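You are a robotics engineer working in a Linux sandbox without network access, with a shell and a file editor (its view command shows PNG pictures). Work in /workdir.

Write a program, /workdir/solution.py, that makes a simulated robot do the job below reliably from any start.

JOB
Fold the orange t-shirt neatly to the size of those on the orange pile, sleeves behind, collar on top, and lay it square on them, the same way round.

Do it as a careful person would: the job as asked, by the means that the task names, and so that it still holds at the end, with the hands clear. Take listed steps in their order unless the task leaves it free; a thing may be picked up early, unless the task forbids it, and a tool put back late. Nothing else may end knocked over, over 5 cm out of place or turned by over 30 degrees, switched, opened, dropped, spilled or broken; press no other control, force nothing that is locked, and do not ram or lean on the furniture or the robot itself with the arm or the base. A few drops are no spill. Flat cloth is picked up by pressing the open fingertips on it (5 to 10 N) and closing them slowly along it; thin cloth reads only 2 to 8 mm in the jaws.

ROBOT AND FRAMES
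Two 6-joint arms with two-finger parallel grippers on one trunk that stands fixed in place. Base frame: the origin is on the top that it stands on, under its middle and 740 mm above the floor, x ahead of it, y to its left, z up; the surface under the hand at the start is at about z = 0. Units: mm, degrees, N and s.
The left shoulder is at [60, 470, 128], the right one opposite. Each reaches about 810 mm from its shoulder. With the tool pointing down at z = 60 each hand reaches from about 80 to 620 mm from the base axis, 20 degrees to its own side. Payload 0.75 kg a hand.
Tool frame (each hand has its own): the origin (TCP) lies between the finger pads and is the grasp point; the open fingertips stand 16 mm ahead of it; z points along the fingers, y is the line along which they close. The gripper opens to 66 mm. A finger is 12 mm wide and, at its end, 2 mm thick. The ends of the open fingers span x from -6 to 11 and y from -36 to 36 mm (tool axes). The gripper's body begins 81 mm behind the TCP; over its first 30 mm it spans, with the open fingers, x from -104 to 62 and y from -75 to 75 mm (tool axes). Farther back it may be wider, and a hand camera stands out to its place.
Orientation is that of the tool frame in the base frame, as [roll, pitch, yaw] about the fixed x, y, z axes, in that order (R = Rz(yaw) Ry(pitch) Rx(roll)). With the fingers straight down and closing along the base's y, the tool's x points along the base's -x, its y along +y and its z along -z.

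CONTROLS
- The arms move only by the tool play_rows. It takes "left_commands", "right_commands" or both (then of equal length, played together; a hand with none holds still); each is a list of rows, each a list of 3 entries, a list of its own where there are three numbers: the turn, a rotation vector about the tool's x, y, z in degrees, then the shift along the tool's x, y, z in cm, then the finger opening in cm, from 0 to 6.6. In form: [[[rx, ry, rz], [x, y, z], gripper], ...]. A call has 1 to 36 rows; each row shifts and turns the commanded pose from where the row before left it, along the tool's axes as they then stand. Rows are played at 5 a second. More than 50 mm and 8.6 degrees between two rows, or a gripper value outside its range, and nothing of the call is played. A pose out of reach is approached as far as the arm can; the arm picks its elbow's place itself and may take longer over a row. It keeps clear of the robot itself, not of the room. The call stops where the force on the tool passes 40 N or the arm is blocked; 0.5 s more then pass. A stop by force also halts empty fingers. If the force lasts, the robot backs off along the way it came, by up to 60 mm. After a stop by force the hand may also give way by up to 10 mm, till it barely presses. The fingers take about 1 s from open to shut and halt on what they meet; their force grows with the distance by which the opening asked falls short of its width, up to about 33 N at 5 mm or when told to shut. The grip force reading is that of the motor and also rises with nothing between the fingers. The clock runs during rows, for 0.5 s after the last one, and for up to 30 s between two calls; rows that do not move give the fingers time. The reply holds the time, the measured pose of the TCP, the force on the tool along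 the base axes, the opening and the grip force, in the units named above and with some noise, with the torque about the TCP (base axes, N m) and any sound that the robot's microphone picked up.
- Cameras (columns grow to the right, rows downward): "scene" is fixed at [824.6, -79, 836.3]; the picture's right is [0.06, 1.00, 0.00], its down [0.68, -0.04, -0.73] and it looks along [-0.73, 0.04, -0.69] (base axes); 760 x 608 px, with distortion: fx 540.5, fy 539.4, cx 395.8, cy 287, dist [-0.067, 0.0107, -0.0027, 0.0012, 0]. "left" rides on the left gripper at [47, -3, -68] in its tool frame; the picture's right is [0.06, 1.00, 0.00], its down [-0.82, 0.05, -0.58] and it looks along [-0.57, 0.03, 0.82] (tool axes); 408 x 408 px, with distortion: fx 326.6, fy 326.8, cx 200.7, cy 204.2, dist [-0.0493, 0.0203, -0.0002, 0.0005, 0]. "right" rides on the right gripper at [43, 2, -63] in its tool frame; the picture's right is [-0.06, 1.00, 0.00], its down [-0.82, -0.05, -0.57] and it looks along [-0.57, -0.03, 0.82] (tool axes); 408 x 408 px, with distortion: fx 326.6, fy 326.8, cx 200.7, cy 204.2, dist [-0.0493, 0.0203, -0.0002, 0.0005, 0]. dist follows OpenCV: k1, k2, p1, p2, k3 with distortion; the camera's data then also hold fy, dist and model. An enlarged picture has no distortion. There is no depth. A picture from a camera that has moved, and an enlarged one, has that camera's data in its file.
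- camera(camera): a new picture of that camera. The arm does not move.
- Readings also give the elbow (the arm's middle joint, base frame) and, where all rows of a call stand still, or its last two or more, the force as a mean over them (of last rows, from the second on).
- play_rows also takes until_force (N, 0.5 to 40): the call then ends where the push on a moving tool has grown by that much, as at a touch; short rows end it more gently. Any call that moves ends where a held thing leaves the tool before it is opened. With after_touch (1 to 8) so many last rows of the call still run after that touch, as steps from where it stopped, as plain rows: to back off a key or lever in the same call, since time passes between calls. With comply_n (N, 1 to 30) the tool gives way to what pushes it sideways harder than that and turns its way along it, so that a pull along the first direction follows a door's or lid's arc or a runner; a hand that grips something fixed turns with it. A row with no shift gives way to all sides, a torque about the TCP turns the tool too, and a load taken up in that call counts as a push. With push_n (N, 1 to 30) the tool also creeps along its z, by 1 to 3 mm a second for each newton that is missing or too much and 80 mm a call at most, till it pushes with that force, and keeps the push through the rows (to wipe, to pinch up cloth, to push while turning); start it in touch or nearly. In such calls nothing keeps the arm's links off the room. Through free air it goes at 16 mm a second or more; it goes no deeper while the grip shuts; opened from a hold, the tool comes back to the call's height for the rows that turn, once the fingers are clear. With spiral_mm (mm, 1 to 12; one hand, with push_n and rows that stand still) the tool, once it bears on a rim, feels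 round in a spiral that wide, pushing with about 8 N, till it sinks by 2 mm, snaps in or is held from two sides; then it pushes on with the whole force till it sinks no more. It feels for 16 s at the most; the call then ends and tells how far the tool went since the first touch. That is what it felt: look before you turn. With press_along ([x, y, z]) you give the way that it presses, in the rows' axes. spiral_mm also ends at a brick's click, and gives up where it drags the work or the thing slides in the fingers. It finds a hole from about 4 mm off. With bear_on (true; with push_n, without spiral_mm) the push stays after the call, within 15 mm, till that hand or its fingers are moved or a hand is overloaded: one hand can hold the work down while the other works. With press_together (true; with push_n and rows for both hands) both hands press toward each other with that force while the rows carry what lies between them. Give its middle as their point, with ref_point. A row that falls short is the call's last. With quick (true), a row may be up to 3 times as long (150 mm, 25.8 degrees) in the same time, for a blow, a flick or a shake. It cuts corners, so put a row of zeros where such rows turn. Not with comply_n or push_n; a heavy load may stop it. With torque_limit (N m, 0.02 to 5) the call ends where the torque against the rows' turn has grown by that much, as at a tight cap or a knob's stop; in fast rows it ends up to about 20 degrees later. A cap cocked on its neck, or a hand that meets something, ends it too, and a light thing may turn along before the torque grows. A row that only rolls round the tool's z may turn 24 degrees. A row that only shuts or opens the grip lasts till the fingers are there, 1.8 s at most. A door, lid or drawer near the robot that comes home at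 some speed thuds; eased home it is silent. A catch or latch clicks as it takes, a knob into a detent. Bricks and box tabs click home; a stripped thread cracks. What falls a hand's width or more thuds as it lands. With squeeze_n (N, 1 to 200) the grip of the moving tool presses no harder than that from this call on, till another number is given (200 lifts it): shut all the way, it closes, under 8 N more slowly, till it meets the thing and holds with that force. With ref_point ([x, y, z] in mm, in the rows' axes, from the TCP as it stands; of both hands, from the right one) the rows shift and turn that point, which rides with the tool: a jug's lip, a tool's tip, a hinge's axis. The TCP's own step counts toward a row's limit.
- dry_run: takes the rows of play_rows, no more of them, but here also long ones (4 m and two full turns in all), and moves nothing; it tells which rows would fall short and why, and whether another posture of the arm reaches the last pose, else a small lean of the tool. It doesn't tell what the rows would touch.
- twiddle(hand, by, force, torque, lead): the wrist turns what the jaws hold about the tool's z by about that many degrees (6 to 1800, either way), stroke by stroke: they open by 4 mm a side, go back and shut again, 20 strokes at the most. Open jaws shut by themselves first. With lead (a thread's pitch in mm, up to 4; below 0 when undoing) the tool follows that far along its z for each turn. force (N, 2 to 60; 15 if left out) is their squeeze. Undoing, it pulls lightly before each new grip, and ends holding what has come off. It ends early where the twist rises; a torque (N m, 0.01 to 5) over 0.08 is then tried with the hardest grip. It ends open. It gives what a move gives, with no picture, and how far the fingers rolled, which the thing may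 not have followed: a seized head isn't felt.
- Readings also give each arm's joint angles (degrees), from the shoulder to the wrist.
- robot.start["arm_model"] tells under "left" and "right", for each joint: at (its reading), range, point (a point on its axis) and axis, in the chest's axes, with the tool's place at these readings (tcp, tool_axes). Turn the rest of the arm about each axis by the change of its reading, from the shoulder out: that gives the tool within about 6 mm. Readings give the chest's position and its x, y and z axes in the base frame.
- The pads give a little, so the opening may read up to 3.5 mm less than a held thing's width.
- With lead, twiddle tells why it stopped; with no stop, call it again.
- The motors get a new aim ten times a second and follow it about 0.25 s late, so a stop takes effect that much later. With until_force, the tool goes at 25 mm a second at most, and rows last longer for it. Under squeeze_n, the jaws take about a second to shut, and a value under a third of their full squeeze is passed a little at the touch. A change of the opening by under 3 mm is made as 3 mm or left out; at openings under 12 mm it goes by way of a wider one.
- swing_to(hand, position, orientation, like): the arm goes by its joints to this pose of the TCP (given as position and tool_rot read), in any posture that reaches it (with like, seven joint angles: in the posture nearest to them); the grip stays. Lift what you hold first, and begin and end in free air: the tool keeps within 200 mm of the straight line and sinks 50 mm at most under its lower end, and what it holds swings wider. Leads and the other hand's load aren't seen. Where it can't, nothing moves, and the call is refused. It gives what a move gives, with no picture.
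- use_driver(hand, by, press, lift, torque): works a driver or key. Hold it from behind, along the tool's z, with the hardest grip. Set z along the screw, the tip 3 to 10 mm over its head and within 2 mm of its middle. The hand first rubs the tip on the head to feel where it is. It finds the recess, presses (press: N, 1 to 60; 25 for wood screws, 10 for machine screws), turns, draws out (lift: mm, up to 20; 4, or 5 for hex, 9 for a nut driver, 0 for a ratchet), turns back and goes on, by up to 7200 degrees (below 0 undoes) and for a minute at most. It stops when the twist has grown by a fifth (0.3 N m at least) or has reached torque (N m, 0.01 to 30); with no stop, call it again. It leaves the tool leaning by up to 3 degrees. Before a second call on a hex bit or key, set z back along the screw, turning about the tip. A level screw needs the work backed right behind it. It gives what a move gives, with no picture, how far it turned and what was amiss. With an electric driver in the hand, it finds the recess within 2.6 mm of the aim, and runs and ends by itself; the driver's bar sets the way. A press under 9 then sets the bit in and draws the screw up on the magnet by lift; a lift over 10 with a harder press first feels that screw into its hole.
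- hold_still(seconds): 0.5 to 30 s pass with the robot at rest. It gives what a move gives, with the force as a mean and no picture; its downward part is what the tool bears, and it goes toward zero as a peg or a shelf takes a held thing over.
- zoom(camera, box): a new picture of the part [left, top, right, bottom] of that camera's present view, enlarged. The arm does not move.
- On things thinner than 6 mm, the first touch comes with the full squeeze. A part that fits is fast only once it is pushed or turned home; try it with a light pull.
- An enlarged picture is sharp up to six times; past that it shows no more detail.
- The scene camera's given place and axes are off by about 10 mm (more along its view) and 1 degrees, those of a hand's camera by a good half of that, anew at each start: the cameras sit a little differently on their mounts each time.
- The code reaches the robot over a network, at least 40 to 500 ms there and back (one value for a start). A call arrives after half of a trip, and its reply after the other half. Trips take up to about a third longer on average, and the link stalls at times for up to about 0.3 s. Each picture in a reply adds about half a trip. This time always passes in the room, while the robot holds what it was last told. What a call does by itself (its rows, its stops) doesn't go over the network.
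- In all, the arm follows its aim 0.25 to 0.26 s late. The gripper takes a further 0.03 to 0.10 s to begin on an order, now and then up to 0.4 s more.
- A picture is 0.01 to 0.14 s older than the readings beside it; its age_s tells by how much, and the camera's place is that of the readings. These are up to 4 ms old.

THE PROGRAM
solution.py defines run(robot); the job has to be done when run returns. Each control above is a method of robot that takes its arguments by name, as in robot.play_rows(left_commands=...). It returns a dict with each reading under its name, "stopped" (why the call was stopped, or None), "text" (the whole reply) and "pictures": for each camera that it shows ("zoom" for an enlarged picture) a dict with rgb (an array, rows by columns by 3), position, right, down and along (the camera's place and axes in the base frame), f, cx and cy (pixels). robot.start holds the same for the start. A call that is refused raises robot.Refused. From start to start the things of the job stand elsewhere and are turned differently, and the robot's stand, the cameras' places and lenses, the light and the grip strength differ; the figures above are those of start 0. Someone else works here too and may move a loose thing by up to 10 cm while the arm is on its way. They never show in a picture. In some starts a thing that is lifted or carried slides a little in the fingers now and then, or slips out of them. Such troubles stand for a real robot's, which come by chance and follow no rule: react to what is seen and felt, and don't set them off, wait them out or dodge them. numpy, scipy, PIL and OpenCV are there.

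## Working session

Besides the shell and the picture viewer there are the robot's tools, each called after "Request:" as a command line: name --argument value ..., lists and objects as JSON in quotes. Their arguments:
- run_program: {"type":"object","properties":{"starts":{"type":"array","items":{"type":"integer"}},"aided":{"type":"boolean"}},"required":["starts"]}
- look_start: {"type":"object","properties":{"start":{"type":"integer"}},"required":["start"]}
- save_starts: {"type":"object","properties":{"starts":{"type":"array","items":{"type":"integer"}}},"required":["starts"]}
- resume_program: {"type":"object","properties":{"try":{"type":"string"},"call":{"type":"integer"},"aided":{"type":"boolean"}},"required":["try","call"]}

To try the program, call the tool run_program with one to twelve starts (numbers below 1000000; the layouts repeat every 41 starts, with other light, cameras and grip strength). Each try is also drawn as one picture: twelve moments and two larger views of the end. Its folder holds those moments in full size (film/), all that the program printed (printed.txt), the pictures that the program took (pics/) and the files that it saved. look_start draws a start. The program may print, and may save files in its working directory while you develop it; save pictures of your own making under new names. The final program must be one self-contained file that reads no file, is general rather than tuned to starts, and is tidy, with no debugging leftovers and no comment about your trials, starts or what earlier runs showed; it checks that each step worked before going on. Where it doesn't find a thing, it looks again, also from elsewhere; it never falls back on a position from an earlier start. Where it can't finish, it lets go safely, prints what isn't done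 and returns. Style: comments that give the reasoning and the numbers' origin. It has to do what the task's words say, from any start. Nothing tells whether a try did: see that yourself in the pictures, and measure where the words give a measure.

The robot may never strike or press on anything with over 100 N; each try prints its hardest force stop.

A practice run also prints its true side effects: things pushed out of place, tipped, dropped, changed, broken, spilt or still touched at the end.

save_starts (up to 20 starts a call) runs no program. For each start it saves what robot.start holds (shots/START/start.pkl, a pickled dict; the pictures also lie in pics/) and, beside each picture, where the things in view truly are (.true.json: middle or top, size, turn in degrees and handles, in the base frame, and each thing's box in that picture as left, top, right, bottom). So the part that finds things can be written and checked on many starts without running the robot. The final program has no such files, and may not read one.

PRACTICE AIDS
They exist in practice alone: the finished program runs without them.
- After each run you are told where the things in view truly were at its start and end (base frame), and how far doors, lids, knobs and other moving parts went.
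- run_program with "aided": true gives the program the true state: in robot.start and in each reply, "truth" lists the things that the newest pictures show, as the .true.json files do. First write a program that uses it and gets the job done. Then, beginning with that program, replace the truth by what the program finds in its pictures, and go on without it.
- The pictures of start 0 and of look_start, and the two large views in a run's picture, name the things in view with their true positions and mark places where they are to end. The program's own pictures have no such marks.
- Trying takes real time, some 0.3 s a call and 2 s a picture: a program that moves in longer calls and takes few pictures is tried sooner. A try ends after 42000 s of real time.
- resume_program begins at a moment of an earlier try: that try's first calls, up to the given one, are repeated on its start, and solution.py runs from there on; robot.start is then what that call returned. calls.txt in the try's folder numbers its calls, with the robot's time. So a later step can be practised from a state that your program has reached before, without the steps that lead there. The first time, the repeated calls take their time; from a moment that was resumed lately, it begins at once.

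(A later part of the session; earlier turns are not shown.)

View /tmp/a.png

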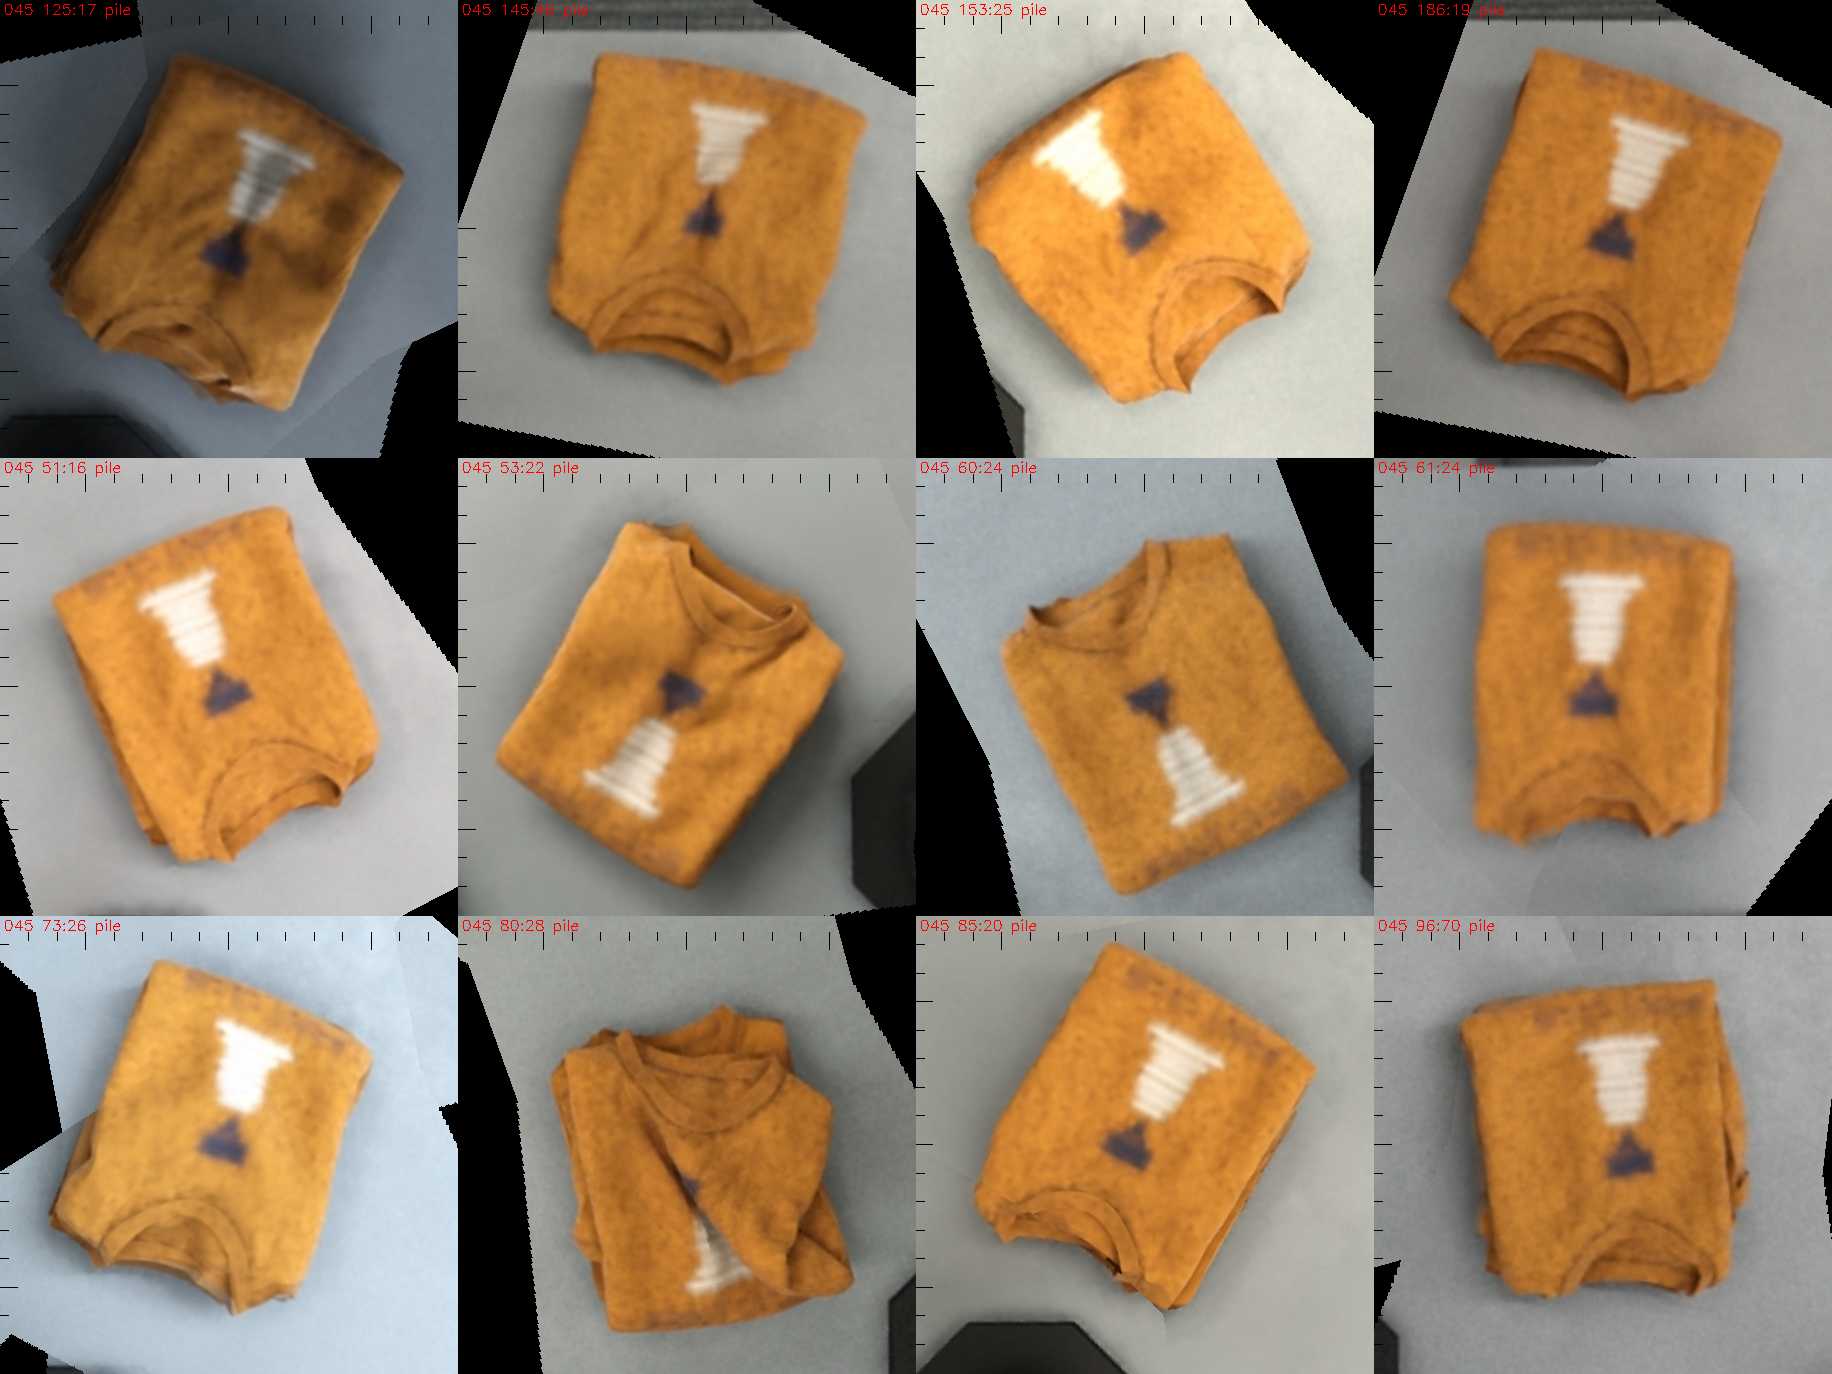

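```bash
cd /workdir/dev; ls; wc -l *.py | tail -80; cat m.py
```

```text
a.py
after.sh
big.py
brief.py
build.sh
c.py
d.py
dry.pkl
e10.py
e11.py
e11lib.py
e12.py
e12lib.py
e13.py
e14.py
e15.py
e16.py
e17.py
e18.py
e19.py
e20.py
e21.py
e22.py
e23.py
e24.py
e25.py
e26.py
e8.py
e8lib.py
e9.py
ed.py
endt.py
f.py
fake.py
fin.py
fits.py
g.py
k.py
lay.pkl
lay.py
layouts.py
lib0.py
looks.py
m.py
old
p.py
peeks.py
pushes.py
r.py
r042.txt
res.sh
s.py
sc.py
sn.py
sn2.py
strip.sh
t10.py
t11.py
t12.py
t13.py
t14.py
t15.py
t16.py
t17.py
t18.py
t19.py
t20.py
t21.py
t22.py
t23.py
t24.py
t25.py
t26.py
t27.py
t28.py
t29.py
t30.py
t31.py
t32.py
t33.py
t34.py
t35.py
t36.py
t37.py
t38.py
t39.py
t7.py
t8.py
t9.py
tr.py
tr2.py
u.py
v.py
vis0.py
w.py
y.py
z.py
    35 e13.py
    33 e14.py
    34 e15.py
    48 e16.py
    34 e17.py
    30 e18.py
    36 e19.py
    42 e20.py
    42 e21.py
    31 e22.py
    64 e23.py
    41 e24.py
     9 e25.py
    44 e26.py
    95 e8.py
    61 e8lib.py
    59 e9.py
     4 ed.py
    10 endt.py
   183 f.py
    21 fake.py
    13 fin.py
    23 fits.py
   205 g.py
   353 k.py
    17 lay.py
     8 layouts.py
    96 lib0.py
    28 looks.py
   531 m.py
   146 p.py
     8 peeks.py
    21 pushes.py
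    25 r.py
   122 s.py
    11 sc.py
     5 sn.py
    11 sn2.py
    28 t10.py
     3 t11.py
    22 t12.py
    23 t13.py
    15 t14.py
    16 t15.py
    40 t16.py
    18 t17.py
    21 t18.py
    18 t19.py
    16 t20.py
    12 t21.py
    10 t22.py
    17 t23.py
    12 t24.py
    10 t25.py
    22 t26.py
     8 t27.py
    15 t28.py
    43 t29.py
    23 t30.py
    26 t31.py
    23 t32.py
    14 t33.py
    20 t34.py
    20 t35.py
    11 t36.py
    29 t37.py
    16 t38.py
    26 t39.py
    13 t7.py
    22 t8.py
     4 t9.py
    19 tr.py
    18 tr2.py
   152 u.py
   199 v.py
    35 vis0.py
   102 w.py
   110 y.py
   290 z.py
  4705 total


# ---------------------------------------------------------------------------
# The job
# ---------------------------------------------------------------------------

PILE_TOP = 42.0
FOLDED_Z, FOLDED_TOP = 15.0, 36.0  # the height of a folded shirt's outline, and of its top
FLAT_ENOUGH = 24.0                 # mm of flaws that the folds hide
SIZE_MM, STRAY_MM = 20.0, 14.0     # the job allows 25 mm for size and edges and 15 for what sticks out
ROUNDED = 3.0                      # seen from above, the pile's rounded edges make it this much too small
HOME_MM, HOME_DEGREES = 20.0, 9.0  # the pile is back in its place; well inside what the job allows
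WORN = {'hem': 4, 'across': 3, 'cuffs': 3, 'front': 2, 'ends': 4, 'apex': 3, 'missed': 3}  # lays of a kind in vain
PILE_SPARE = 220.0                 # the table goes on this far beyond the middle of a pile
ROUNDS, GRIPS = 6, 70              # how often the folding is begun, and cloth is gripped, at the most


class GiveUp(Exception):
    """The job cannot be finished."""


class Misfolded(Exception):
    """The shirt has to be spread anew."""


class Job:
    def __init__(self, robot):
        self.arms = Arms(robot)
        self.eyes = Eyes(robot, self.arms)
        self.folds = Folds()
        self.pile = self.room = self.far_edge = None
        self.home = None               # where the pile lay before it was first pushed
        self.table = self.mask = None  # the newest map of the shirt, and where it covers the table, if it does
        self.grips_left = GRIPS
        self.looks = 0  #D

    # --- Finding things

    def survey(self):
        """A map of all the table in front of the robot."""
        x, y = GRID[..., 0], GRID[..., 1]
        front = (x > 0) & (x < 700) & (np.abs(y) < 520) & (TO_ROBOT > 30)
        self.arms.go_park()
        table = TableMap([self.eyes.take('scene')], z=FEATURE_Z)
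        return self.eyes.fill(table, lambda seen: front | grown(seen.orange, 30), 8)

    def calibrate(self):
        """Finds the joints' and cameras' errors from many views of the cloth, then the pile and the
        table's edge. Returns the shirt's outline."""
        for seed in range(4):
            table = self.survey()
            centres = [middle_of(mask) for mask in pieces(table.orange, neck=35)]
            views = list(table.views)
            for hand in HANDS if centres else ():
                self.arms.go_park(other(hand))
                views += self.eyes.varied_views(hand, centres, 9 + 2 * seed, 7 * seed)
            pairs = matched_rays(views, centres)
            if not pairs:
                continue
            errors, gaps = fit_errors(views, pairs)
            log('calibrated', len(gaps), np.median(gaps), errors)  #D
            # A good fit has thousands of pairs of rays, which meet within a millimetre.
            if len(gaps) < 600 or np.median(gaps) > 1.5:
                continue
            self.eyes.errors = errors
            self.arms.offset = {hand: errors[hand][:6] for hand in HANDS}
            views = [view.correct(errors) for view in views]
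            pile, others = find_pile(TableMap(views, z=FEATURE_Z))
            if pile and others:
                self.far_edge = TableMap(views, z=0.0).far_edge()
                pile.top = PILE_TOP
                self.set_pile(pile)
                return outline(others[0])
        raise GiveUp('the pile and the loose shirt were not both found')

    def set_pile(self, pile):
        if self.home is None:
            FREE_Y[:] = np.percentile([*FREE_Y, pile.centre[1] + np.sign(pile.centre[1]) * (PILE_SPARE + WALL_GAP)], [0, 100])
        self.pile, self.room = pile, Room(pile, self.far_edge)
        log('pile', pile.pose, '%.0f x %.0f' % (pile.width, pile.length), 'edge', self.far_edge, self.true_pile())  #D

    def true_pile(self):  #D
        return [np.array([*t['centre'][:2], wrap(t['yaw'] + 90.0)]) for t in self.arms.reply.get('truth', []) if 'folded' in t['name']]  #D

    def see_stack(self, expected, shirt=None):
        """The stack that is nearest to where it is expected, and its mask. shirt: a mask to leave out."""
        near = polygon_mask(expected.corners(margin=30))
        off_shirt = np.ones_like(near) if shirt is None else ~grown(shirt, 8)
        self.arms.go_park()
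        table = TableMap(z=expected.top - 10)
        for region, squarest in ((near, 0.7), (self.room.to_edge > 0, 0.7), (near, 0.0)):
            self.eyes.fill(table, lambda seen: (region | grown(seen.orange & off_shirt, 20)) & (TO_ROBOT > 20), 4)
            found = [mask for mask in pieces(table.orange & off_shirt, neck=35) if squareness(mask) > squarest]
            if found:
                self.note('pile', table, centre=expected.centre)  #D
                mask = closed(min(found, key=lambda mask: distance(middle_of(mask), expected.centre)))
                shown = print_place(table, mask)
                return Stack.around(mask, shown[1] if shown else expected.up, expected.top), mask
        raise GiveUp('the pile is not to be seen')

    def measure_pile(self, expected):
        """Finds the pile anew, from straight above; a push or someone else may have moved it."""
        seen, _ = self.see_stack(expected, self.mask)
        log('  seen', seen.pose, '%.0f x %.0f' % (seen.width, seen.length), 'expected', expected.pose)  #D
        self.set_pile(seen if self.home is None else expected.at(seen.pose))

    def note(self, tag, table, **more):  #D
        self.looks += 1  #D
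        dump('look%02d' % self.looks, dict(views=[v.__dict__ for v in table.views], pile=self.pile.__dict__, home=self.home and self.home.__dict__, free=FREE_Y, edge=self.far_edge, errors=self.eyes.errors, truth=self.arms.reply.get('truth'), commanded=self.arms.commanded, clock=self.arms.reply['clock'], marks=getattr(self, 'marks', []), tag=tag, z=table.z, **more))  #D
        log('LOOK', self.looks, tag, len(table.views), 't', self.arms.reply['clock'], time.strftime('%H:%M'), [(t['centre'], t.get('top_z'), t.get('lies_open')) for t in self.arms.reply.get('truth', []) if 'neck' in t])  #D

    def find_shirt(self, expected, z=CLOTH_Z):
        """Maps the shirt, which is expected round these points of the table. Tells whether it was seen."""
        near = grown(hull_of(expected), 20)
        off_pile = ~polygon_mask(self.pile.corners(margin=14))
        free = (self.room.to_things > 10) & (self.room.to_edge > -40)
        self.arms.go_park()
        table = TableMap(z=z, pile=self.pile)
        for region in (near, free):
            self.eyes.fill(table, lambda seen: free & (region | grown(seen.orange & off_pile, 30)), 6)
            if found := pieces(table.orange & off_pile):
                self.table, self.mask = table, found[0]
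                self.note(getattr(self, 'tag', ''), table)  #D
                return True
        return False

    def pile_strayed(self):
        """Cloth along most of a side of the pile may be the pile itself, moved by someone. Tells whether it is."""
        beside = polygon_mask(self.pile.corners(margin=30)) & ~polygon_mask(self.pile.corners(margin=14))
        if area(beside & self.table.orange) < 1600:
            return False
        seen, _ = self.see_stack(self.pile)
        log('  STRAYED?', seen.pose, seen.width, seen.length)  #D
        alike = max(abs(seen.width - self.pile.width), abs(seen.length - self.pile.length)) < 15
        if not alike or distance(seen.corners(), self.pile.corners()).max() < 15:
            return False
        self.set_pile(self.pile.at(seen.pose))
        return True

    def look(self, expected, z=CLOTH_Z):
        if not self.find_shirt(expected, z) or (self.pile_strayed() and not self.find_shirt(expected, z)):
            raise GiveUp('the shirt is not to be seen')

    # --- Handling

    def attempt(self, moves, carry):
        """Runs moves, which grip, carry and let go; lets go whatever happens. Tells whether all went as planned."""
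        self.grips_left -= 1
        if self.grips_left < 0:
            raise GiveUp('too many tries')
        log('CARRY', self.tag, '%.2f' % carry.strain, {h: (w[0, :4], w[-1, :4]) for h, w in carry.ways.items()})  #D
        self.marks = [w[i, :2] for w in carry.ways.values() for i in (0, -1)]  #D
        try:
            moves(self.arms, carry)
            return True
        except Blocked as trouble:
            log('BLOCKED', trouble)  #D
            release(self.arms, list(carry.paths), min(carry.opening - 16, 40))
            return False

    def carry_out(self, carry, z=CLOTH_Z):
        """Pinches, carries, lets go and looks."""
        done = self.attempt(pinch_and_carry, carry)
        self.look(carry.footprint if done and carry.footprint is not None else outline(self.mask), z)
        return done

    # --- The pile

    def slide_pile(self, arrived, plan_haul, most):
        """Pushes the pile, and looks after each push, until arrived(pile). Tells whether it did."""
        haul = None
        for _ in range(most):
            if arrived(self.pile):
                return True
            self.home = self.home or self.pile
            t0 = time.time()  #D
            haul = haul or plan_haul()
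            carry = haul.next_push(self.pile)
            log('PUSH', carry and list(carry.paths), '%.1f s' % (time.time() - t0))  #D
            if carry is None:
                return False
            try:
                push(self.arms, carry)
            except Blocked as trouble:
                log('BLOCKED', trouble)  #D
                let_go(self.arms, list(carry.paths), FULLY_OPEN)
            self.measure_pile(self.pile.at(carry.leads_to))
        return arrived(self.pile)

    def off_home(self, poses):
        """Below 1 where the pile is back in its place."""
        return np.maximum(distance(poses[..., :2], self.home.centre) / HOME_MM,
                          np.abs(wrap(poses[..., 2] - self.home.pose[2])) / HOME_DEGREES)

    def haul_home(self, pile, shirt=None):
        return Haul(self.room, pile, shirt, lambda poses: np.where(self.off_home(poses) < 0.9, self.off_home(poses), np.inf))

    def haul_to(self, stack):
        """To where the folded shirt can be laid on the pile, with the way home in mind."""
        home = self.haul_home(self.pile.raised(FOLDED_TOP))
        return Haul(self.room, self.pile, stack, lambda poses: transfer_costs(stack, self.pile, poses) + home.remaining(poses) / 2)

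    def make_room(self):
        """Slides the pile off the place where the shirt is to lie flat."""
        place = fold_place(self.room)
        to_shirt = signed_distance(hull_of(place.unfolded(PATTERN)))

        def gaps(poses):
            return map_value(to_shirt, placed(self.pile.rim(), poses[..., :2], directions_of(poses[..., 2]))).min(-1)

        def haul_aside():
            onward = self.haul_to(folded_at(place, self.pile))
            return Haul(self.room, self.pile, box_round(self.mask), lambda poses: np.where(
                gaps(poses) > 24, onward.remaining(poses) + np.maximum(60 - gaps(poses), 0) / 40, np.inf))

        self.slide_pile(lambda pile: gaps(pile.pose) > 14, haul_aside, most=8)

    def return_pile(self):
        if self.home is None:
            return
        self.slide_pile(lambda pile: self.off_home(pile.pose) < 1.25, lambda: self.haul_home(self.pile, box_round(self.mask)), most=26)
        log('  HOME', '%.2f' % self.off_home(self.pile.pose), self.home.pose, self.pile.pose)  #D
        if self.off_home(self.pile.pose) > 2:
            raise GiveUp('the pile is not back in its place')

    # --- Spreading

    def spread(self):
        """Lays the shirt out until it is flat, front down and where it can be folded. Returns how it lies."""
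        last, kinds = None, []
        while True:
            self.make_room()
            marks = [middle_of(mark) if area(mark) > least else None
                     for mark, least in zip(print_marks(self.table, self.mask), (400, 150))]
            kind = kinds[-1] if kinds else None
            if kind == 'hem':
                place = fold_place(self.room)
                flat = tracked(fit_lie(self.mask, [[*place.origin, place.angle]], self.far_edge), self.mask, (1, -1), self.far_edge)
                log('  flat? flaws %.0f' % flaws(flat, self.mask, self.far_edge), flat.unfolded(np.zeros(2)), flat.angle, marks)  #D
                if marks[0] is not None:
                    last.side = -last.side
                elif flaws(flat, self.mask, self.far_edge) < FLAT_ENOUGH:
                    return flat
            # What has been tried again and again is left out, so that the shirt gets hung up anew.
            worn = {each for each, most in WORN.items() if kinds.count(each) >= most}
            carry = None
            if not worn:
                lie = self.folds.lie(self.mask)
                front = facing(lie, marks, kind in ('cuffs', 'hem', 'across'))
                log('  area %.0f match %.2f front %d marks %s' % (area(self.mask) / 1000, lie.match, front, marks))  #D
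                # What two lays by the hem have not smoothed is a fold in the hem itself.
                by_hem = kinds[-2:] != ['hem', 'hem']
                if by_hem and kind in ('hem', 'across'):
< truncated lines 432-436 >
...              if not carry and kind == 'ends':
                    carry = self.lay_by_apex()
                if not carry and kinds:
                    carry = self.lay_by_ends()
            if not carry:
                carry, kinds = self.hang(last if kind == 'hang' else None), []
            self.tag = carry.kind  #D
            kinds.append(carry.kind if self.carry_out(carry) else 'missed')
            last = carry

    def hem_again(self, last):
        """The grips at the hem's corners, which the last lay has left on top and in front; None if they are not there."""
        grips = []
        for released, opposite in zip(last.released, last.released[::-1]):
            aside = unit(released - opposite)
            outward = unit(last.direction + aside)
            corner = corner_near(self.mask, released + 24 * outward, outward)
            if distance(corner, released) > 70:
                return None
            grips.append(corner - HEM_GRIP[0] * last.direction - (HEM - HEM_GRIP)[1] * aside)
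        return grips

    def lay_by_hem(self, grips, side):
        """side: toward which side of the grips' line the hands must lead for the front to end down."""
        if not grips:
            return None
        lays = Lays(self.room, grips, 2 * HEM_GRIP[1] + 6, HEM_DROP, (side,), HEM_OPENING)
        return named('hem', lays.onto(fold_place(self.room))) or named('across', lays.crosswise())

    def corner_grips(self, lie, corners, within=np.inf):
        """The grips at two corners of the pattern, each given as (corner, grip, side); None unless both
        lie free and are seen within so many mm of their places."""
        found = [corner_grip(lie, self.mask, mirrored(corner, side), mirrored(grip, side)) for corner, grip, side in corners]
        free = all(lie.is_free(mirrored(corner, side)) for corner, _, side in corners)
        return [grip for grip, _ in found] if free and all(off < within for _, off in found) else None

    def lay_by_cuffs(self, lie, front):
        """Hung by its cuffs, the shirt lets its hem's corners fall free."""
        cuffs = self.corner_grips(lie, [(CUFF_TOP, CUFF_GRIP, 1), (CUFF_TOP, CUFF_GRIP, -1)])
        if cuffs is None:
            return None
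        # Where a cuff is folded back onto its shoulder, the end of that fold is the better grip.
        ends = [tip_near(self.mask, end)[0] for end in farthest_pair(self.mask)]
        choices = [[cuff] + [end for end in ends if distance(end, cuff) < 130] for cuff in cuffs]
        cuffs = max(product(*choices), key=lambda pair: min(lie.span(pair), 400))
        span = min(lie.span(cuffs), 2 * CUFF_GRIP[1]) - 4
        carry = named('cuffs', Lays(self.room, cuffs, span, CUFF_DROP, (-front,)).anywhere(hem_turn=0))
        if carry and carry.strain < CROWDED:
            return carry
        # Front up is the second choice, since the next lay then leaves the hem's very edge turned over.
        return easiest([carry, named('front', Lays(self.room, cuffs, span, CUFF_DROP, (front,)).anywhere(hem_turn=180))])

    def lay_by_diagonal(self, lie):
        """A hem corner and the far cuff bring the other cuff out."""
        for side in () if nearly_flat(self.mask) else (1, -1):
            ends = self.corner_grips(lie, [(HEM, CORNER_GRIP, side), (CUFF_TOP, CUFF_GRIP, -side)])
            if carry := ends and Lays(self.room, ends, 480.0, ENDS_DROP).anywhere():
                return named('ends', carry)
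        return None

    def lay_by_ends(self):
        """Laid in a line, the shirt has a hem corner at one end and the far cuff at the other."""
        ends = farthest_pair(self.mask)
        if distance(*ends) < 455 or nearly_flat(self.mask):
            return None
        grips = [tip_near(self.mask, end)[0] for end in ends]
        apart_now = distance(*grips)
        return named('ends', Lays(self.room, grips, max(min(apart_now + 35, 485), apart_now + 5), ENDS_DROP).anywhere())

    def lay_by_apex(self):
        """Laid by its ends, the shirt is a triangle. The hem runs from the more pointed end to the apex."""
        pointed, blunt = sorted(farthest_pair(self.mask), key=lambda end: area(self.mask & (distance(GRID, end) < 110)))
        points = outline(self.mask)
        points = points[np.abs(distance(points, pointed) - 270) < 70]
        if not len(points) or nearly_flat(self.mask):
            return None
        heights = np.abs((points - pointed) @ left_of(unit(blunt - pointed)))
        if heights.max() < 110:
            return None
        apex = points[heights.argmax()]
        # A sleeve often lies on the apex itself, so the hem is pinched a little short of it.
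        grips = [tip_near(self.mask, pointed)[0], tip_near(self.mask, apex + 22 * unit(pointed - apex), 24.0)[0]]
        apart_now = distance(*grips)
        return named('apex', Lays(self.room, grips, np.clip(270, apart_now + 5, apart_now + 35), HEM_DROP).anywhere())

    def hang(self, last):
        """Hangs the shirt up by what stands out most; after such a lay that is the end that trailed."""
        points = outline(self.mask)[::4]
        points = points[self.room.can_pinch(points.T)]
        away_from = next(iter(last.ways.values()))[-1, :2] if last else middle_of(self.mask)
        tried = []
        for point in points[np.argsort(-distance(points, away_from))]:
            if all(distance(point, earlier) > 50 for earlier in tried):
                tried.append(point)
                if carry := plan_line(self.room, *tip_near(self.mask, point)):
                    return named('hang', carry)
        raise GiveUp('the shirt is out of reach')

    # --- Folding

    def fold_side(self, lie, side, open_sides, shift):
        """Folds one side onto the back, shift farther out than usual. Returns the Lie, which may have moved."""
        def line_at(x):
            return self.pile.width / 2 - SIDE_INSET + shift - HEM_TAPER * (SLEEVE_X - x) / (SLEEVE_X - HEM_BITE)

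        for _ in range(5):
            corner = lie.unfolded(np.array([120.0, side * min(side_edges(lie, self.mask, side, [120])[0] - 25, 130)]))
            hem_x = 120 - edge_at(self.mask, corner, -lie.up) + HEM_BITE
            stations = np.r_[np.arange(hem_x - 12, 235, 12), np.arange(245.0, 360, 12)]
            over = side_edges(lie, self.mask, side, stations) - line_at(stations) - np.where(stations < 150, 8, 0)
            if not open_sides:
                # A strip that has been drawn aside as a whole does not stick out.
                over -= np.clip(line_at(stations) - side_edges(lie, self.mask, -side, stations), 0, 25)
            log('  side', side, 'hem_x %.0f' % hem_x, lie.unfolded(np.zeros(2)), '%.1f' % lie.angle, 'over', over.round())  #D
            grips = []
            for part, usual in ((stations < 240, hem_x), (stations > 240, SLEEVE_X)):
                if over[part].max() > STICKS_OUT:
                    x = usual if np.interp(usual, stations, over) > 0.6 * over[part].max() else stations[part][over[part].argmax()]
                    reach = side_edges(lie, self.mask, side, [x])[0]
                    # A small flap springs back unless it is taken well over.
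                    grips.append((x, reach, min(2 * line_at(x) + SIDE_LOOP - max(reach, HEM[1] * (reach > 130)), reach - 65)))
            if not grips:
                return lie
            carry = plan_side_fold(lie, side, grips, self.pile) or plan_side_fold(lie, side, grips[-1:], self.pile)
            if carry is None:
                break
            self.tag = 'side%+d' % side  #D
            log('  grips', np.array(grips))  #D
            self.carry_out(carry)
            lie = tracked(lie, self.mask, open_sides, self.far_edge)
        raise Misfolded

    def fold(self, lie):
        """Folds both sides onto the back and the collar's half over the hem."""
        # A fold draws the shirt toward its side, so the side that is nearer to the middle goes first.
        first = -1 if lie.unfolded(np.zeros(2))[1] > 0 else 1
        lie = self.fold_side(lie, first, (-first,), 0.0)
        narrow = self.pile.width / 2 - SIDE_INSET - np.median(side_edges(lie, self.mask, first, [250, 280, 310, 340]))
        lie = self.fold_side(lie, -first, (), np.clip(0.7 * narrow, -10, 10))
        self.fold_across(self.draw_in(along_strip(lie, self.mask)))

    def draw_in(self, lie):
        """On a shallow table the shoulders hang over the edge, where they cannot be pinched."""
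        overhang = lie.unfolded(np.array([SHOULDER_X, 0.0]))[0] - self.far_edge
        if overhang < 4:
            return lie
        for spare in EDGE_GAP * np.array([2, 2, 3, 4]):
            carry = plan_draw_in(lie, self.mask, overhang + spare, self.pile)
            if carry is None:
                break
            self.tag = 'draw'  #D
            log('  overhang %.0f' % overhang)  #D
            self.carry_out(carry)
            end = shoulder_edges(lie, self.mask).mean(0)
            if lie.unfolded(end)[0] - self.far_edge < 4:
                return tracked(Lie(*(lie.origin + (end[0] - SHOULDER_X) * lie.up), lie.angle), self.mask, (), self.far_edge)
            lie = along_strip(lie, self.mask)
        raise Misfolded

    def fold_across(self, lie):
        for _ in range(3):
            lie = along_strip(lie, self.mask)
            edges = shoulder_edges(lie, self.mask)
            log('  shoulders', edges[:, 0], lie.unfolded(np.zeros(2)), '%.1f' % lie.angle, *[side_edges(lie, self.mask, s, [50, 120, 190, 250, 300, 350, 390]) for s in (1, -1)], edges[:, 1])  #D
            # What stands out beyond the other shoulder is the collar's tip, too thin to hold.
            on_table = (self.far_edge - EDGE_GAP - lie.unfolded(np.zeros(2))[0]) / lie.up[0]
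            edges[:, 0] = np.minimum(edges[:, 0], min(edges[:, 0].min() + 10, on_table))
            carry = edges[:, 0].min() > SHOULDER_X - 40 and plan_cross_fold(lie, edges, self.pile)
            if not carry:
                break
            self.tag = 'cross'  #D
            carry.footprint = folded_at(lie, self.pile).corners()
            if self.carry_out(carry, FOLDED_Z):
                return
        raise Misfolded

    def folded_shirt(self, lenience):
        """The folded shirt on the table, if it is neat: of the pile's size, the print in its middle."""
        self.mask = closed(self.mask)
        stack = printed_stack(self.table, self.mask)
        if stack is None:
            raise Misfolded
        off_middle = stack.local(print_place(self.table, self.mask)[0])[1]
        misfit = np.array([stack.width - self.pile.width, stack.length - self.pile.length]) - ROUNDED
        flaw = max(np.abs([*misfit, off_middle]).max() / SIZE_MM, sticking_out(stack, self.mask) / STRAY_MM)
        log('  dark from collar end %.0f' % (stack.length / 2 - stack.local(middle_of(print_marks(self.table, self.mask)[1]))[0]))  #D
        log('  folded %.0f x %.0f sticks %.0f square %.2f flaw %.2f' % (stack.width, stack.length, sticking_out(stack, self.mask), squareness(self.mask), flaw), stack.pose, 'print', stack.local(print_place(self.table, self.mask)[0]))  #D
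        planned = folded_at(fold_place(self.room), self.pile)
        if flaw > lenience or distance(stack.corners(), planned.corners()).max() > 100:
            raise Misfolded
        stack.top = FOLDED_TOP
        return stack

    # --- Onto the pile

    def put_on_pile(self, stack, lenience):
        """Brings the pile within reach and lays the folded shirt on it. Tells whether it lies well there."""
        def planned(pile):
            return pile.gaps(pile.pose, stack) > 12 and plan_transfer(stack, self.mask, pile)

        self.measure_pile(self.pile)
        self.slide_pile(planned, partial(self.haul_to, stack), most=14)
        carry, middle = planned(self.pile), middle_of(self.mask)
        if not carry:
            raise Misfolded
        self.tag = 'again'  #D
        self.look(stack.corners(), FOLDED_Z)
        log('  moved', middle_of(closed(self.mask)) - middle, 'gap %.0f' % self.pile.gaps(self.pile.pose, stack))  #D
        if distance(middle_of(closed(self.mask)), middle) > 9:
            return False
        self.tag = 'transfer'  #D
        done = self.attempt(transfer, carry)
        if done:
            pat(self.arms, self.pile)
        higher = self.pile.raised(FOLDED_TOP)
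        laid, mask = self.see_stack(higher)
        edges = np.abs(self.pile.local(laid.centre)) + np.abs([laid.length - higher.length, laid.width - higher.width]) / 2
        flaw = max(edges.max() / (SIZE_MM + 3), sticking_out(laid, mask) / (STRAY_MM + 5), abs(wrap(laid.pose[2] - higher.pose[2])) / 8)
        log('  LAID flaw %.2f %.0f x %.0f sticks %.0f' % (flaw, laid.width, laid.length, sticking_out(laid, mask)), self.pile.local(laid.centre), '%.1f' % wrap(laid.pose[2] - higher.pose[2]))  #D
        if done and flaw < lenience:
            self.mask = None
            self.set_pile(higher.at(laid.pose))
            return True
        self.home = self.home or self.pile
        if done or not self.find_shirt(np.vstack([stack.corners(), outline(mask)]), FOLDED_Z):
            self.take_off_pile()
        self.measure_pile(self.pile)
        return False

    def take_off_pile(self):
        """Lifts the shirt off the pile by a shoulder, and lays it on the table."""
        for side in (1, -1):
            shoulder = self.pile.point(np.array([self.pile.length / 2 - 45, side * 50.0]))
            if carry := plan_line(self.room, shoulder, heading(self.pile.up) + 90, self.pile.top + 8):
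                self.tag = 'off'  #D
                self.attempt(pinch_and_carry, carry)
                if self.find_shirt(carry.footprint):
                    return
        self.mask = None
        raise GiveUp('the shirt does not lie neatly on the pile')

    def fold_onto_pile(self):
        self.look(self.calibrate())
        self.measure_pile(self.pile)
        if fold_place(self.room).unfolded(np.array([SLEEVE_X, 0.0]))[0] > self.far_edge - EDGE_GAP:
            raise GiveUp('the table is too shallow to lay the shirt flat in front of the robot')
        # In the last round a nearly neat shirt on the pile is better than none.
        for lenience in [1.0] * (ROUNDS - 1) + [1.5]:
            with suppress(Misfolded):
                self.fold(self.spread())
                while not self.put_on_pile(self.folded_shirt(lenience), lenience):
                    continue
                if lenience > 1:
                    print('The shirt is on the pile, but may not be quite neat.')
                return
            log('MISFOLDED')  #D
        raise GiveUp('the shirt would not fold neatly')


def named(kind, carry):
    if carry:
        carry.kind = kind
    return carry


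def run(robot):
    job = Job(robot)
    for step in (job.fold_onto_pile, job.return_pile):
        try:
            step()
        except GiveUp as reason:
            log('GIVE UP', reason)  #D
            print('Not done:', reason)
    job.arms.go_park()
```

```bash
cd /workdir/dev; cat big.py; ls /workdir/ /workdir/tries 2>/dev/null | head -80
```

```text
exec(open('/workdir/dev/looks.py').read().split("if __name__")[0])
def fine(f,centre=None,half=270,cell=0.7):
    D=pickle.load(open(f,'rb')); vs=[mkview(d) for d in D['views']]; z=D.get('z',CLOTH_Z)
    if D.get('tag')=='pile':
        centre=D['centre']; z=min(z,70.)
        for t in D['truth'] or []:
            if 'folded' in t['name']: centre=np.array(t['centre'][:2])
    if D.get('tag') in ('cross','pat'): z=26.
    if centre is None:
        _,p,T=load_look(f); o=outline(pieces(T.orange&~polygon_mask(p.corners(14)))[0]); centre=(o.min(0)+o.max(0))/2
    P=lifted(plane_grid((-half,half),(-half,half),cell)+centre,z); acc=0; W=1e-9
    for v in vs:
        r=distance(P,v.position); w=((v.sample(v.unhidden().astype(np.float32),P)>0.99)*((v.position[2]-z)/r)**8*(400/r)**2)**3
        acc=acc+w[...,None]*v.sample(v.rgb,P); W=W+w
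    im=show(acc/W[...,None])
    q=lambda p:tuple(int(a) for a in (im.shape[0]-1-(np.array(p[:2])-centre+half)/cell)[::-1])
    for t in D['truth'] or []:
        if 'own_corners' in t:
            for k,c in enumerate(t['own_corners']): cv2.circle(im,q(c),3,(255,0,0) if k<2 else (0,0,255),-1)
            cv2.circle(im,q(t['neck']),3,(0,160,0),-1)
        if 'folded' in t['name']:
            cv2.polylines(im,[np.int32([q(c) for c in Stack(np.array(t['centre'][:2]),toward(t['yaw']+90.),189,229,0).corners()])],True,(0,255,255) if t['centre'][2]>20 else (0,120,120),1)
    if D.get('tag')!='pile':
        for g in D.get('marks',[]): cv2.drawMarker(im,q(g),(0,0,0),cv2.MARKER_CROSS,8)
    for k in range(-7,8): cv2.line(im,q(centre+(20*k,half)),q(centre+(20*k,half-6-6*(k%5==0))),(0,0,0)); cv2.line(im,q(centre+(half,20*k))+np.array([0,16]),q(centre+(half-6-6*(k%5==0),20*k))+np.array([0,16]),(0,0,0))
    cv2.putText(im,f.split('runs/')[1][:-4].replace('_start',' ').replace('/look',':')+' '+str(D.get('tag')),(3,14),0,.5,(255,0,0),1)
    return im
if __name__=='__main__':
    # big.py cell half cols RUN_startS:look ...
    cell,half,cols=float(sys.argv[1]),float(sys.argv[2]),int(sys.argv[3]); ims=[]
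    for a in sys.argv[4:]:
        d,ns=a.split(':')
        for n in ns.split(','): ims.append(fine(f'/workdir/runs/{d}/look{int(n):02d}.pkl',None,half,cell))
    save('/tmp/a.png',tile(ims,cols))
/workdir/:
__pycache__
dev
pics
runs
shots
solution.py
start0
```

```bash
cd /workdir/dev; cat p.py; grep -n "" ../runs/045_start80/printed.txt | cut -c1-220 | tail -75; python big.py 0.7 160 4 045_start80:17,18,19,23,24,25,26,28
```

```text
# ---------------------------------------------------------------------------
# The pile
# ---------------------------------------------------------------------------

SMALLEST_GARMENT = 12000.0  # mm^2 of table that even a tight heap covers


def pieces(mask, neck=0):
    """The mask's garments, largest first, holes filled and parted where thinner than twice neck."""
    mask = ndimage.binary_fill_holes(mask)
    cores, count = ndimage.label(grown(mask, -neck) if neck else mask)
    nearest = ndimage.distance_transform_edt(cores == 0, return_distances=False, return_indices=True)
    owner = cores[tuple(nearest)] * mask
    found = []
    for number in np.nonzero(np.bincount(owner.ravel())[1:] * CELL**2 > SMALLEST_GARMENT)[0] + 1:
        found.append(largest(owner == number))
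    return sorted(found, key=area, reverse=True)


def middle_of(mask):
    return GRID[mask].mean(0).astype(float)


def largest(mask):
    parts, _ = ndimage.label(mask)
    return parts == 1 + np.argmax(np.bincount(parts.ravel(), minlength=2)[1:])


def closed(mask):
    """The mask without the notch that the print cuts into it where it runs over a fold."""
    return ndimage.binary_fill_holes(grown(grown(mask, 40), -40))


def print_marks(table, mask):
    """The light and the dark part of the print on a garment."""
    inner = grown(mask, -6) & table.known & ~table.orange
    red, blue = table.colour[..., 0], table.colour[..., 2]
    cloth_red = np.median(red[mask & table.orange])
    return [largest(grown(grown(inner & part, -2), 2)) for part in (blue > 0.7 * cloth_red, red < 0.7 * cloth_red)]


def print_place(table, mask):
    """The print's middle and its direction, from the light part to the dark one, or None."""
    light, dark = print_marks(table, mask)
    if area(light) < 400 or area(dark) < 100:
        return None
    return (middle_of(light) + middle_of(dark)) / 2, unit(middle_of(dark) - middle_of(light))


class Stack:
    """A folded shirt or a pile of them: a box with its collar toward up."""

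    def __init__(self, centre, up, width, length, top):
        self.centre, self.up, self.width, self.length, self.top = centre, up, width, length, top

    @classmethod
    def around(cls, mask, up, top):
        """The box round a mask, squared to its long sides, which run roughly along up."""
        points = outline(mask)
        for _ in range(2):
            along, across = ((points - middle_of(mask)) @ np.array([up, left_of(up)]).T).T
            middle = np.abs(along) < 0.33 * np.ptp(along)
            slopes = [np.polyfit(along[middle & side], across[middle & side], 1)[0] for side in (across > 0, across < 0)]
            up = unit(up + np.mean(slopes) * left_of(up))
        axes = np.array([up, left_of(up)])
        local = points @ axes.T
        low, high = np.percentile(local, [1, 99], axis=0)
        sides = local[np.abs(local[:, 0] - (low + high)[0] / 2) < 0.38 * (high - low)[0], 1]
        low[1], high[1] = (np.median(sides[beyond]) for beyond in (sides < sides.mean(), sides > sides.mean()))
        return cls((low + high) / 2 @ axes, up, (high - low)[1], (high - low)[0], top)

    def point(self, local):
        return self.centre + local @ np.array([self.up, left_of(self.up)])

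    def local(self, points):
        return (points - self.centre) @ np.array([self.up, left_of(self.up)]).T

    def corners(self, margin=0.0):
        reach = np.array([self.up * (self.length / 2 + margin), left_of(self.up) * (self.width / 2 + margin)])
        return self.centre + np.array([[1, 1], [1, -1], [-1, -1], [-1, 1]]) @ reach

    def rim(self):
        """Points all round it, in its own axes."""
        steps = np.array([step for step in product(np.linspace(-1, 1, 5), repeat=2) if 1 in np.abs(step)])
        return steps * (self.length / 2, self.width / 2)

    def gaps(self, poses, box):
        """How far it would be from another box, at each of many poses: the widest gap along a side's normal."""
        cos, sin = np.abs(toward(poses[..., 2] - box.pose[2]))
        offsets = poses[..., :2] - box.centre
        gaps = []
        for angle, one, another in ((poses[..., 2], self, box), (box.pose[2], box, self)):
            along, across = (np.abs((offsets * directions_of(angle + quarter)).sum(-1)) for quarter in (0, 90))
            gaps += [along - (one.length + cos * another.length + sin * another.width) / 2,
                     across - (one.width + sin * another.length + cos * another.width) / 2]
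        return np.max(gaps, 0)

    def box(self, margin):
        return np.vstack([lifted(self.corners(margin), z) for z in (0.0, self.top)])

    @property
    def pose(self):
        return np.r_[self.centre, heading(self.up)]

    def at(self, pose):
        return Stack(pose[:2], toward(pose[2]), self.width, self.length, self.top)

    def raised(self, by):
        return Stack(self.centre, self.up, self.width, self.length, self.top + by)


def hull_of(points):
    return polygon_mask(cv2.convexHull(np.float32(points))[:, 0])


def box_round(mask, top=75.0):
    """The smallest box round a garment, as high as a heap; None if there is no mask."""
    if mask is None:
        return None
    centre, (length, width), angle = cv2.minAreaRect(outline(mask).astype(np.float32))
    return Stack(np.array(centre), toward(angle), width, length, top)


def squareness(mask):
    return area(mask) / np.prod(cv2.minAreaRect(outline(mask).astype(np.float32))[1])


def printed_stack(table, mask):
    """The folded shirt that mask shows, or None. The print's dark part lies nearer to the collar."""
    found = print_place(table, mask)
    return Stack.around(mask, found[1], table.z) if found and squareness(mask) > 0.8 else None


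def sticking_out(stack, mask):
    return (np.abs(stack.local(outline(mask))) - (stack.length / 2, stack.width / 2)).max()


def find_pile(table):
    """The pile and the other garments on a map."""
    garments = sorted(pieces(table.orange, neck=35), key=squareness, reverse=True)
    for number, mask in enumerate(garments):
        if pile := printed_stack(table, mask):
            return pile, garments[:number] + garments[number + 1:]
    return None, garments
```

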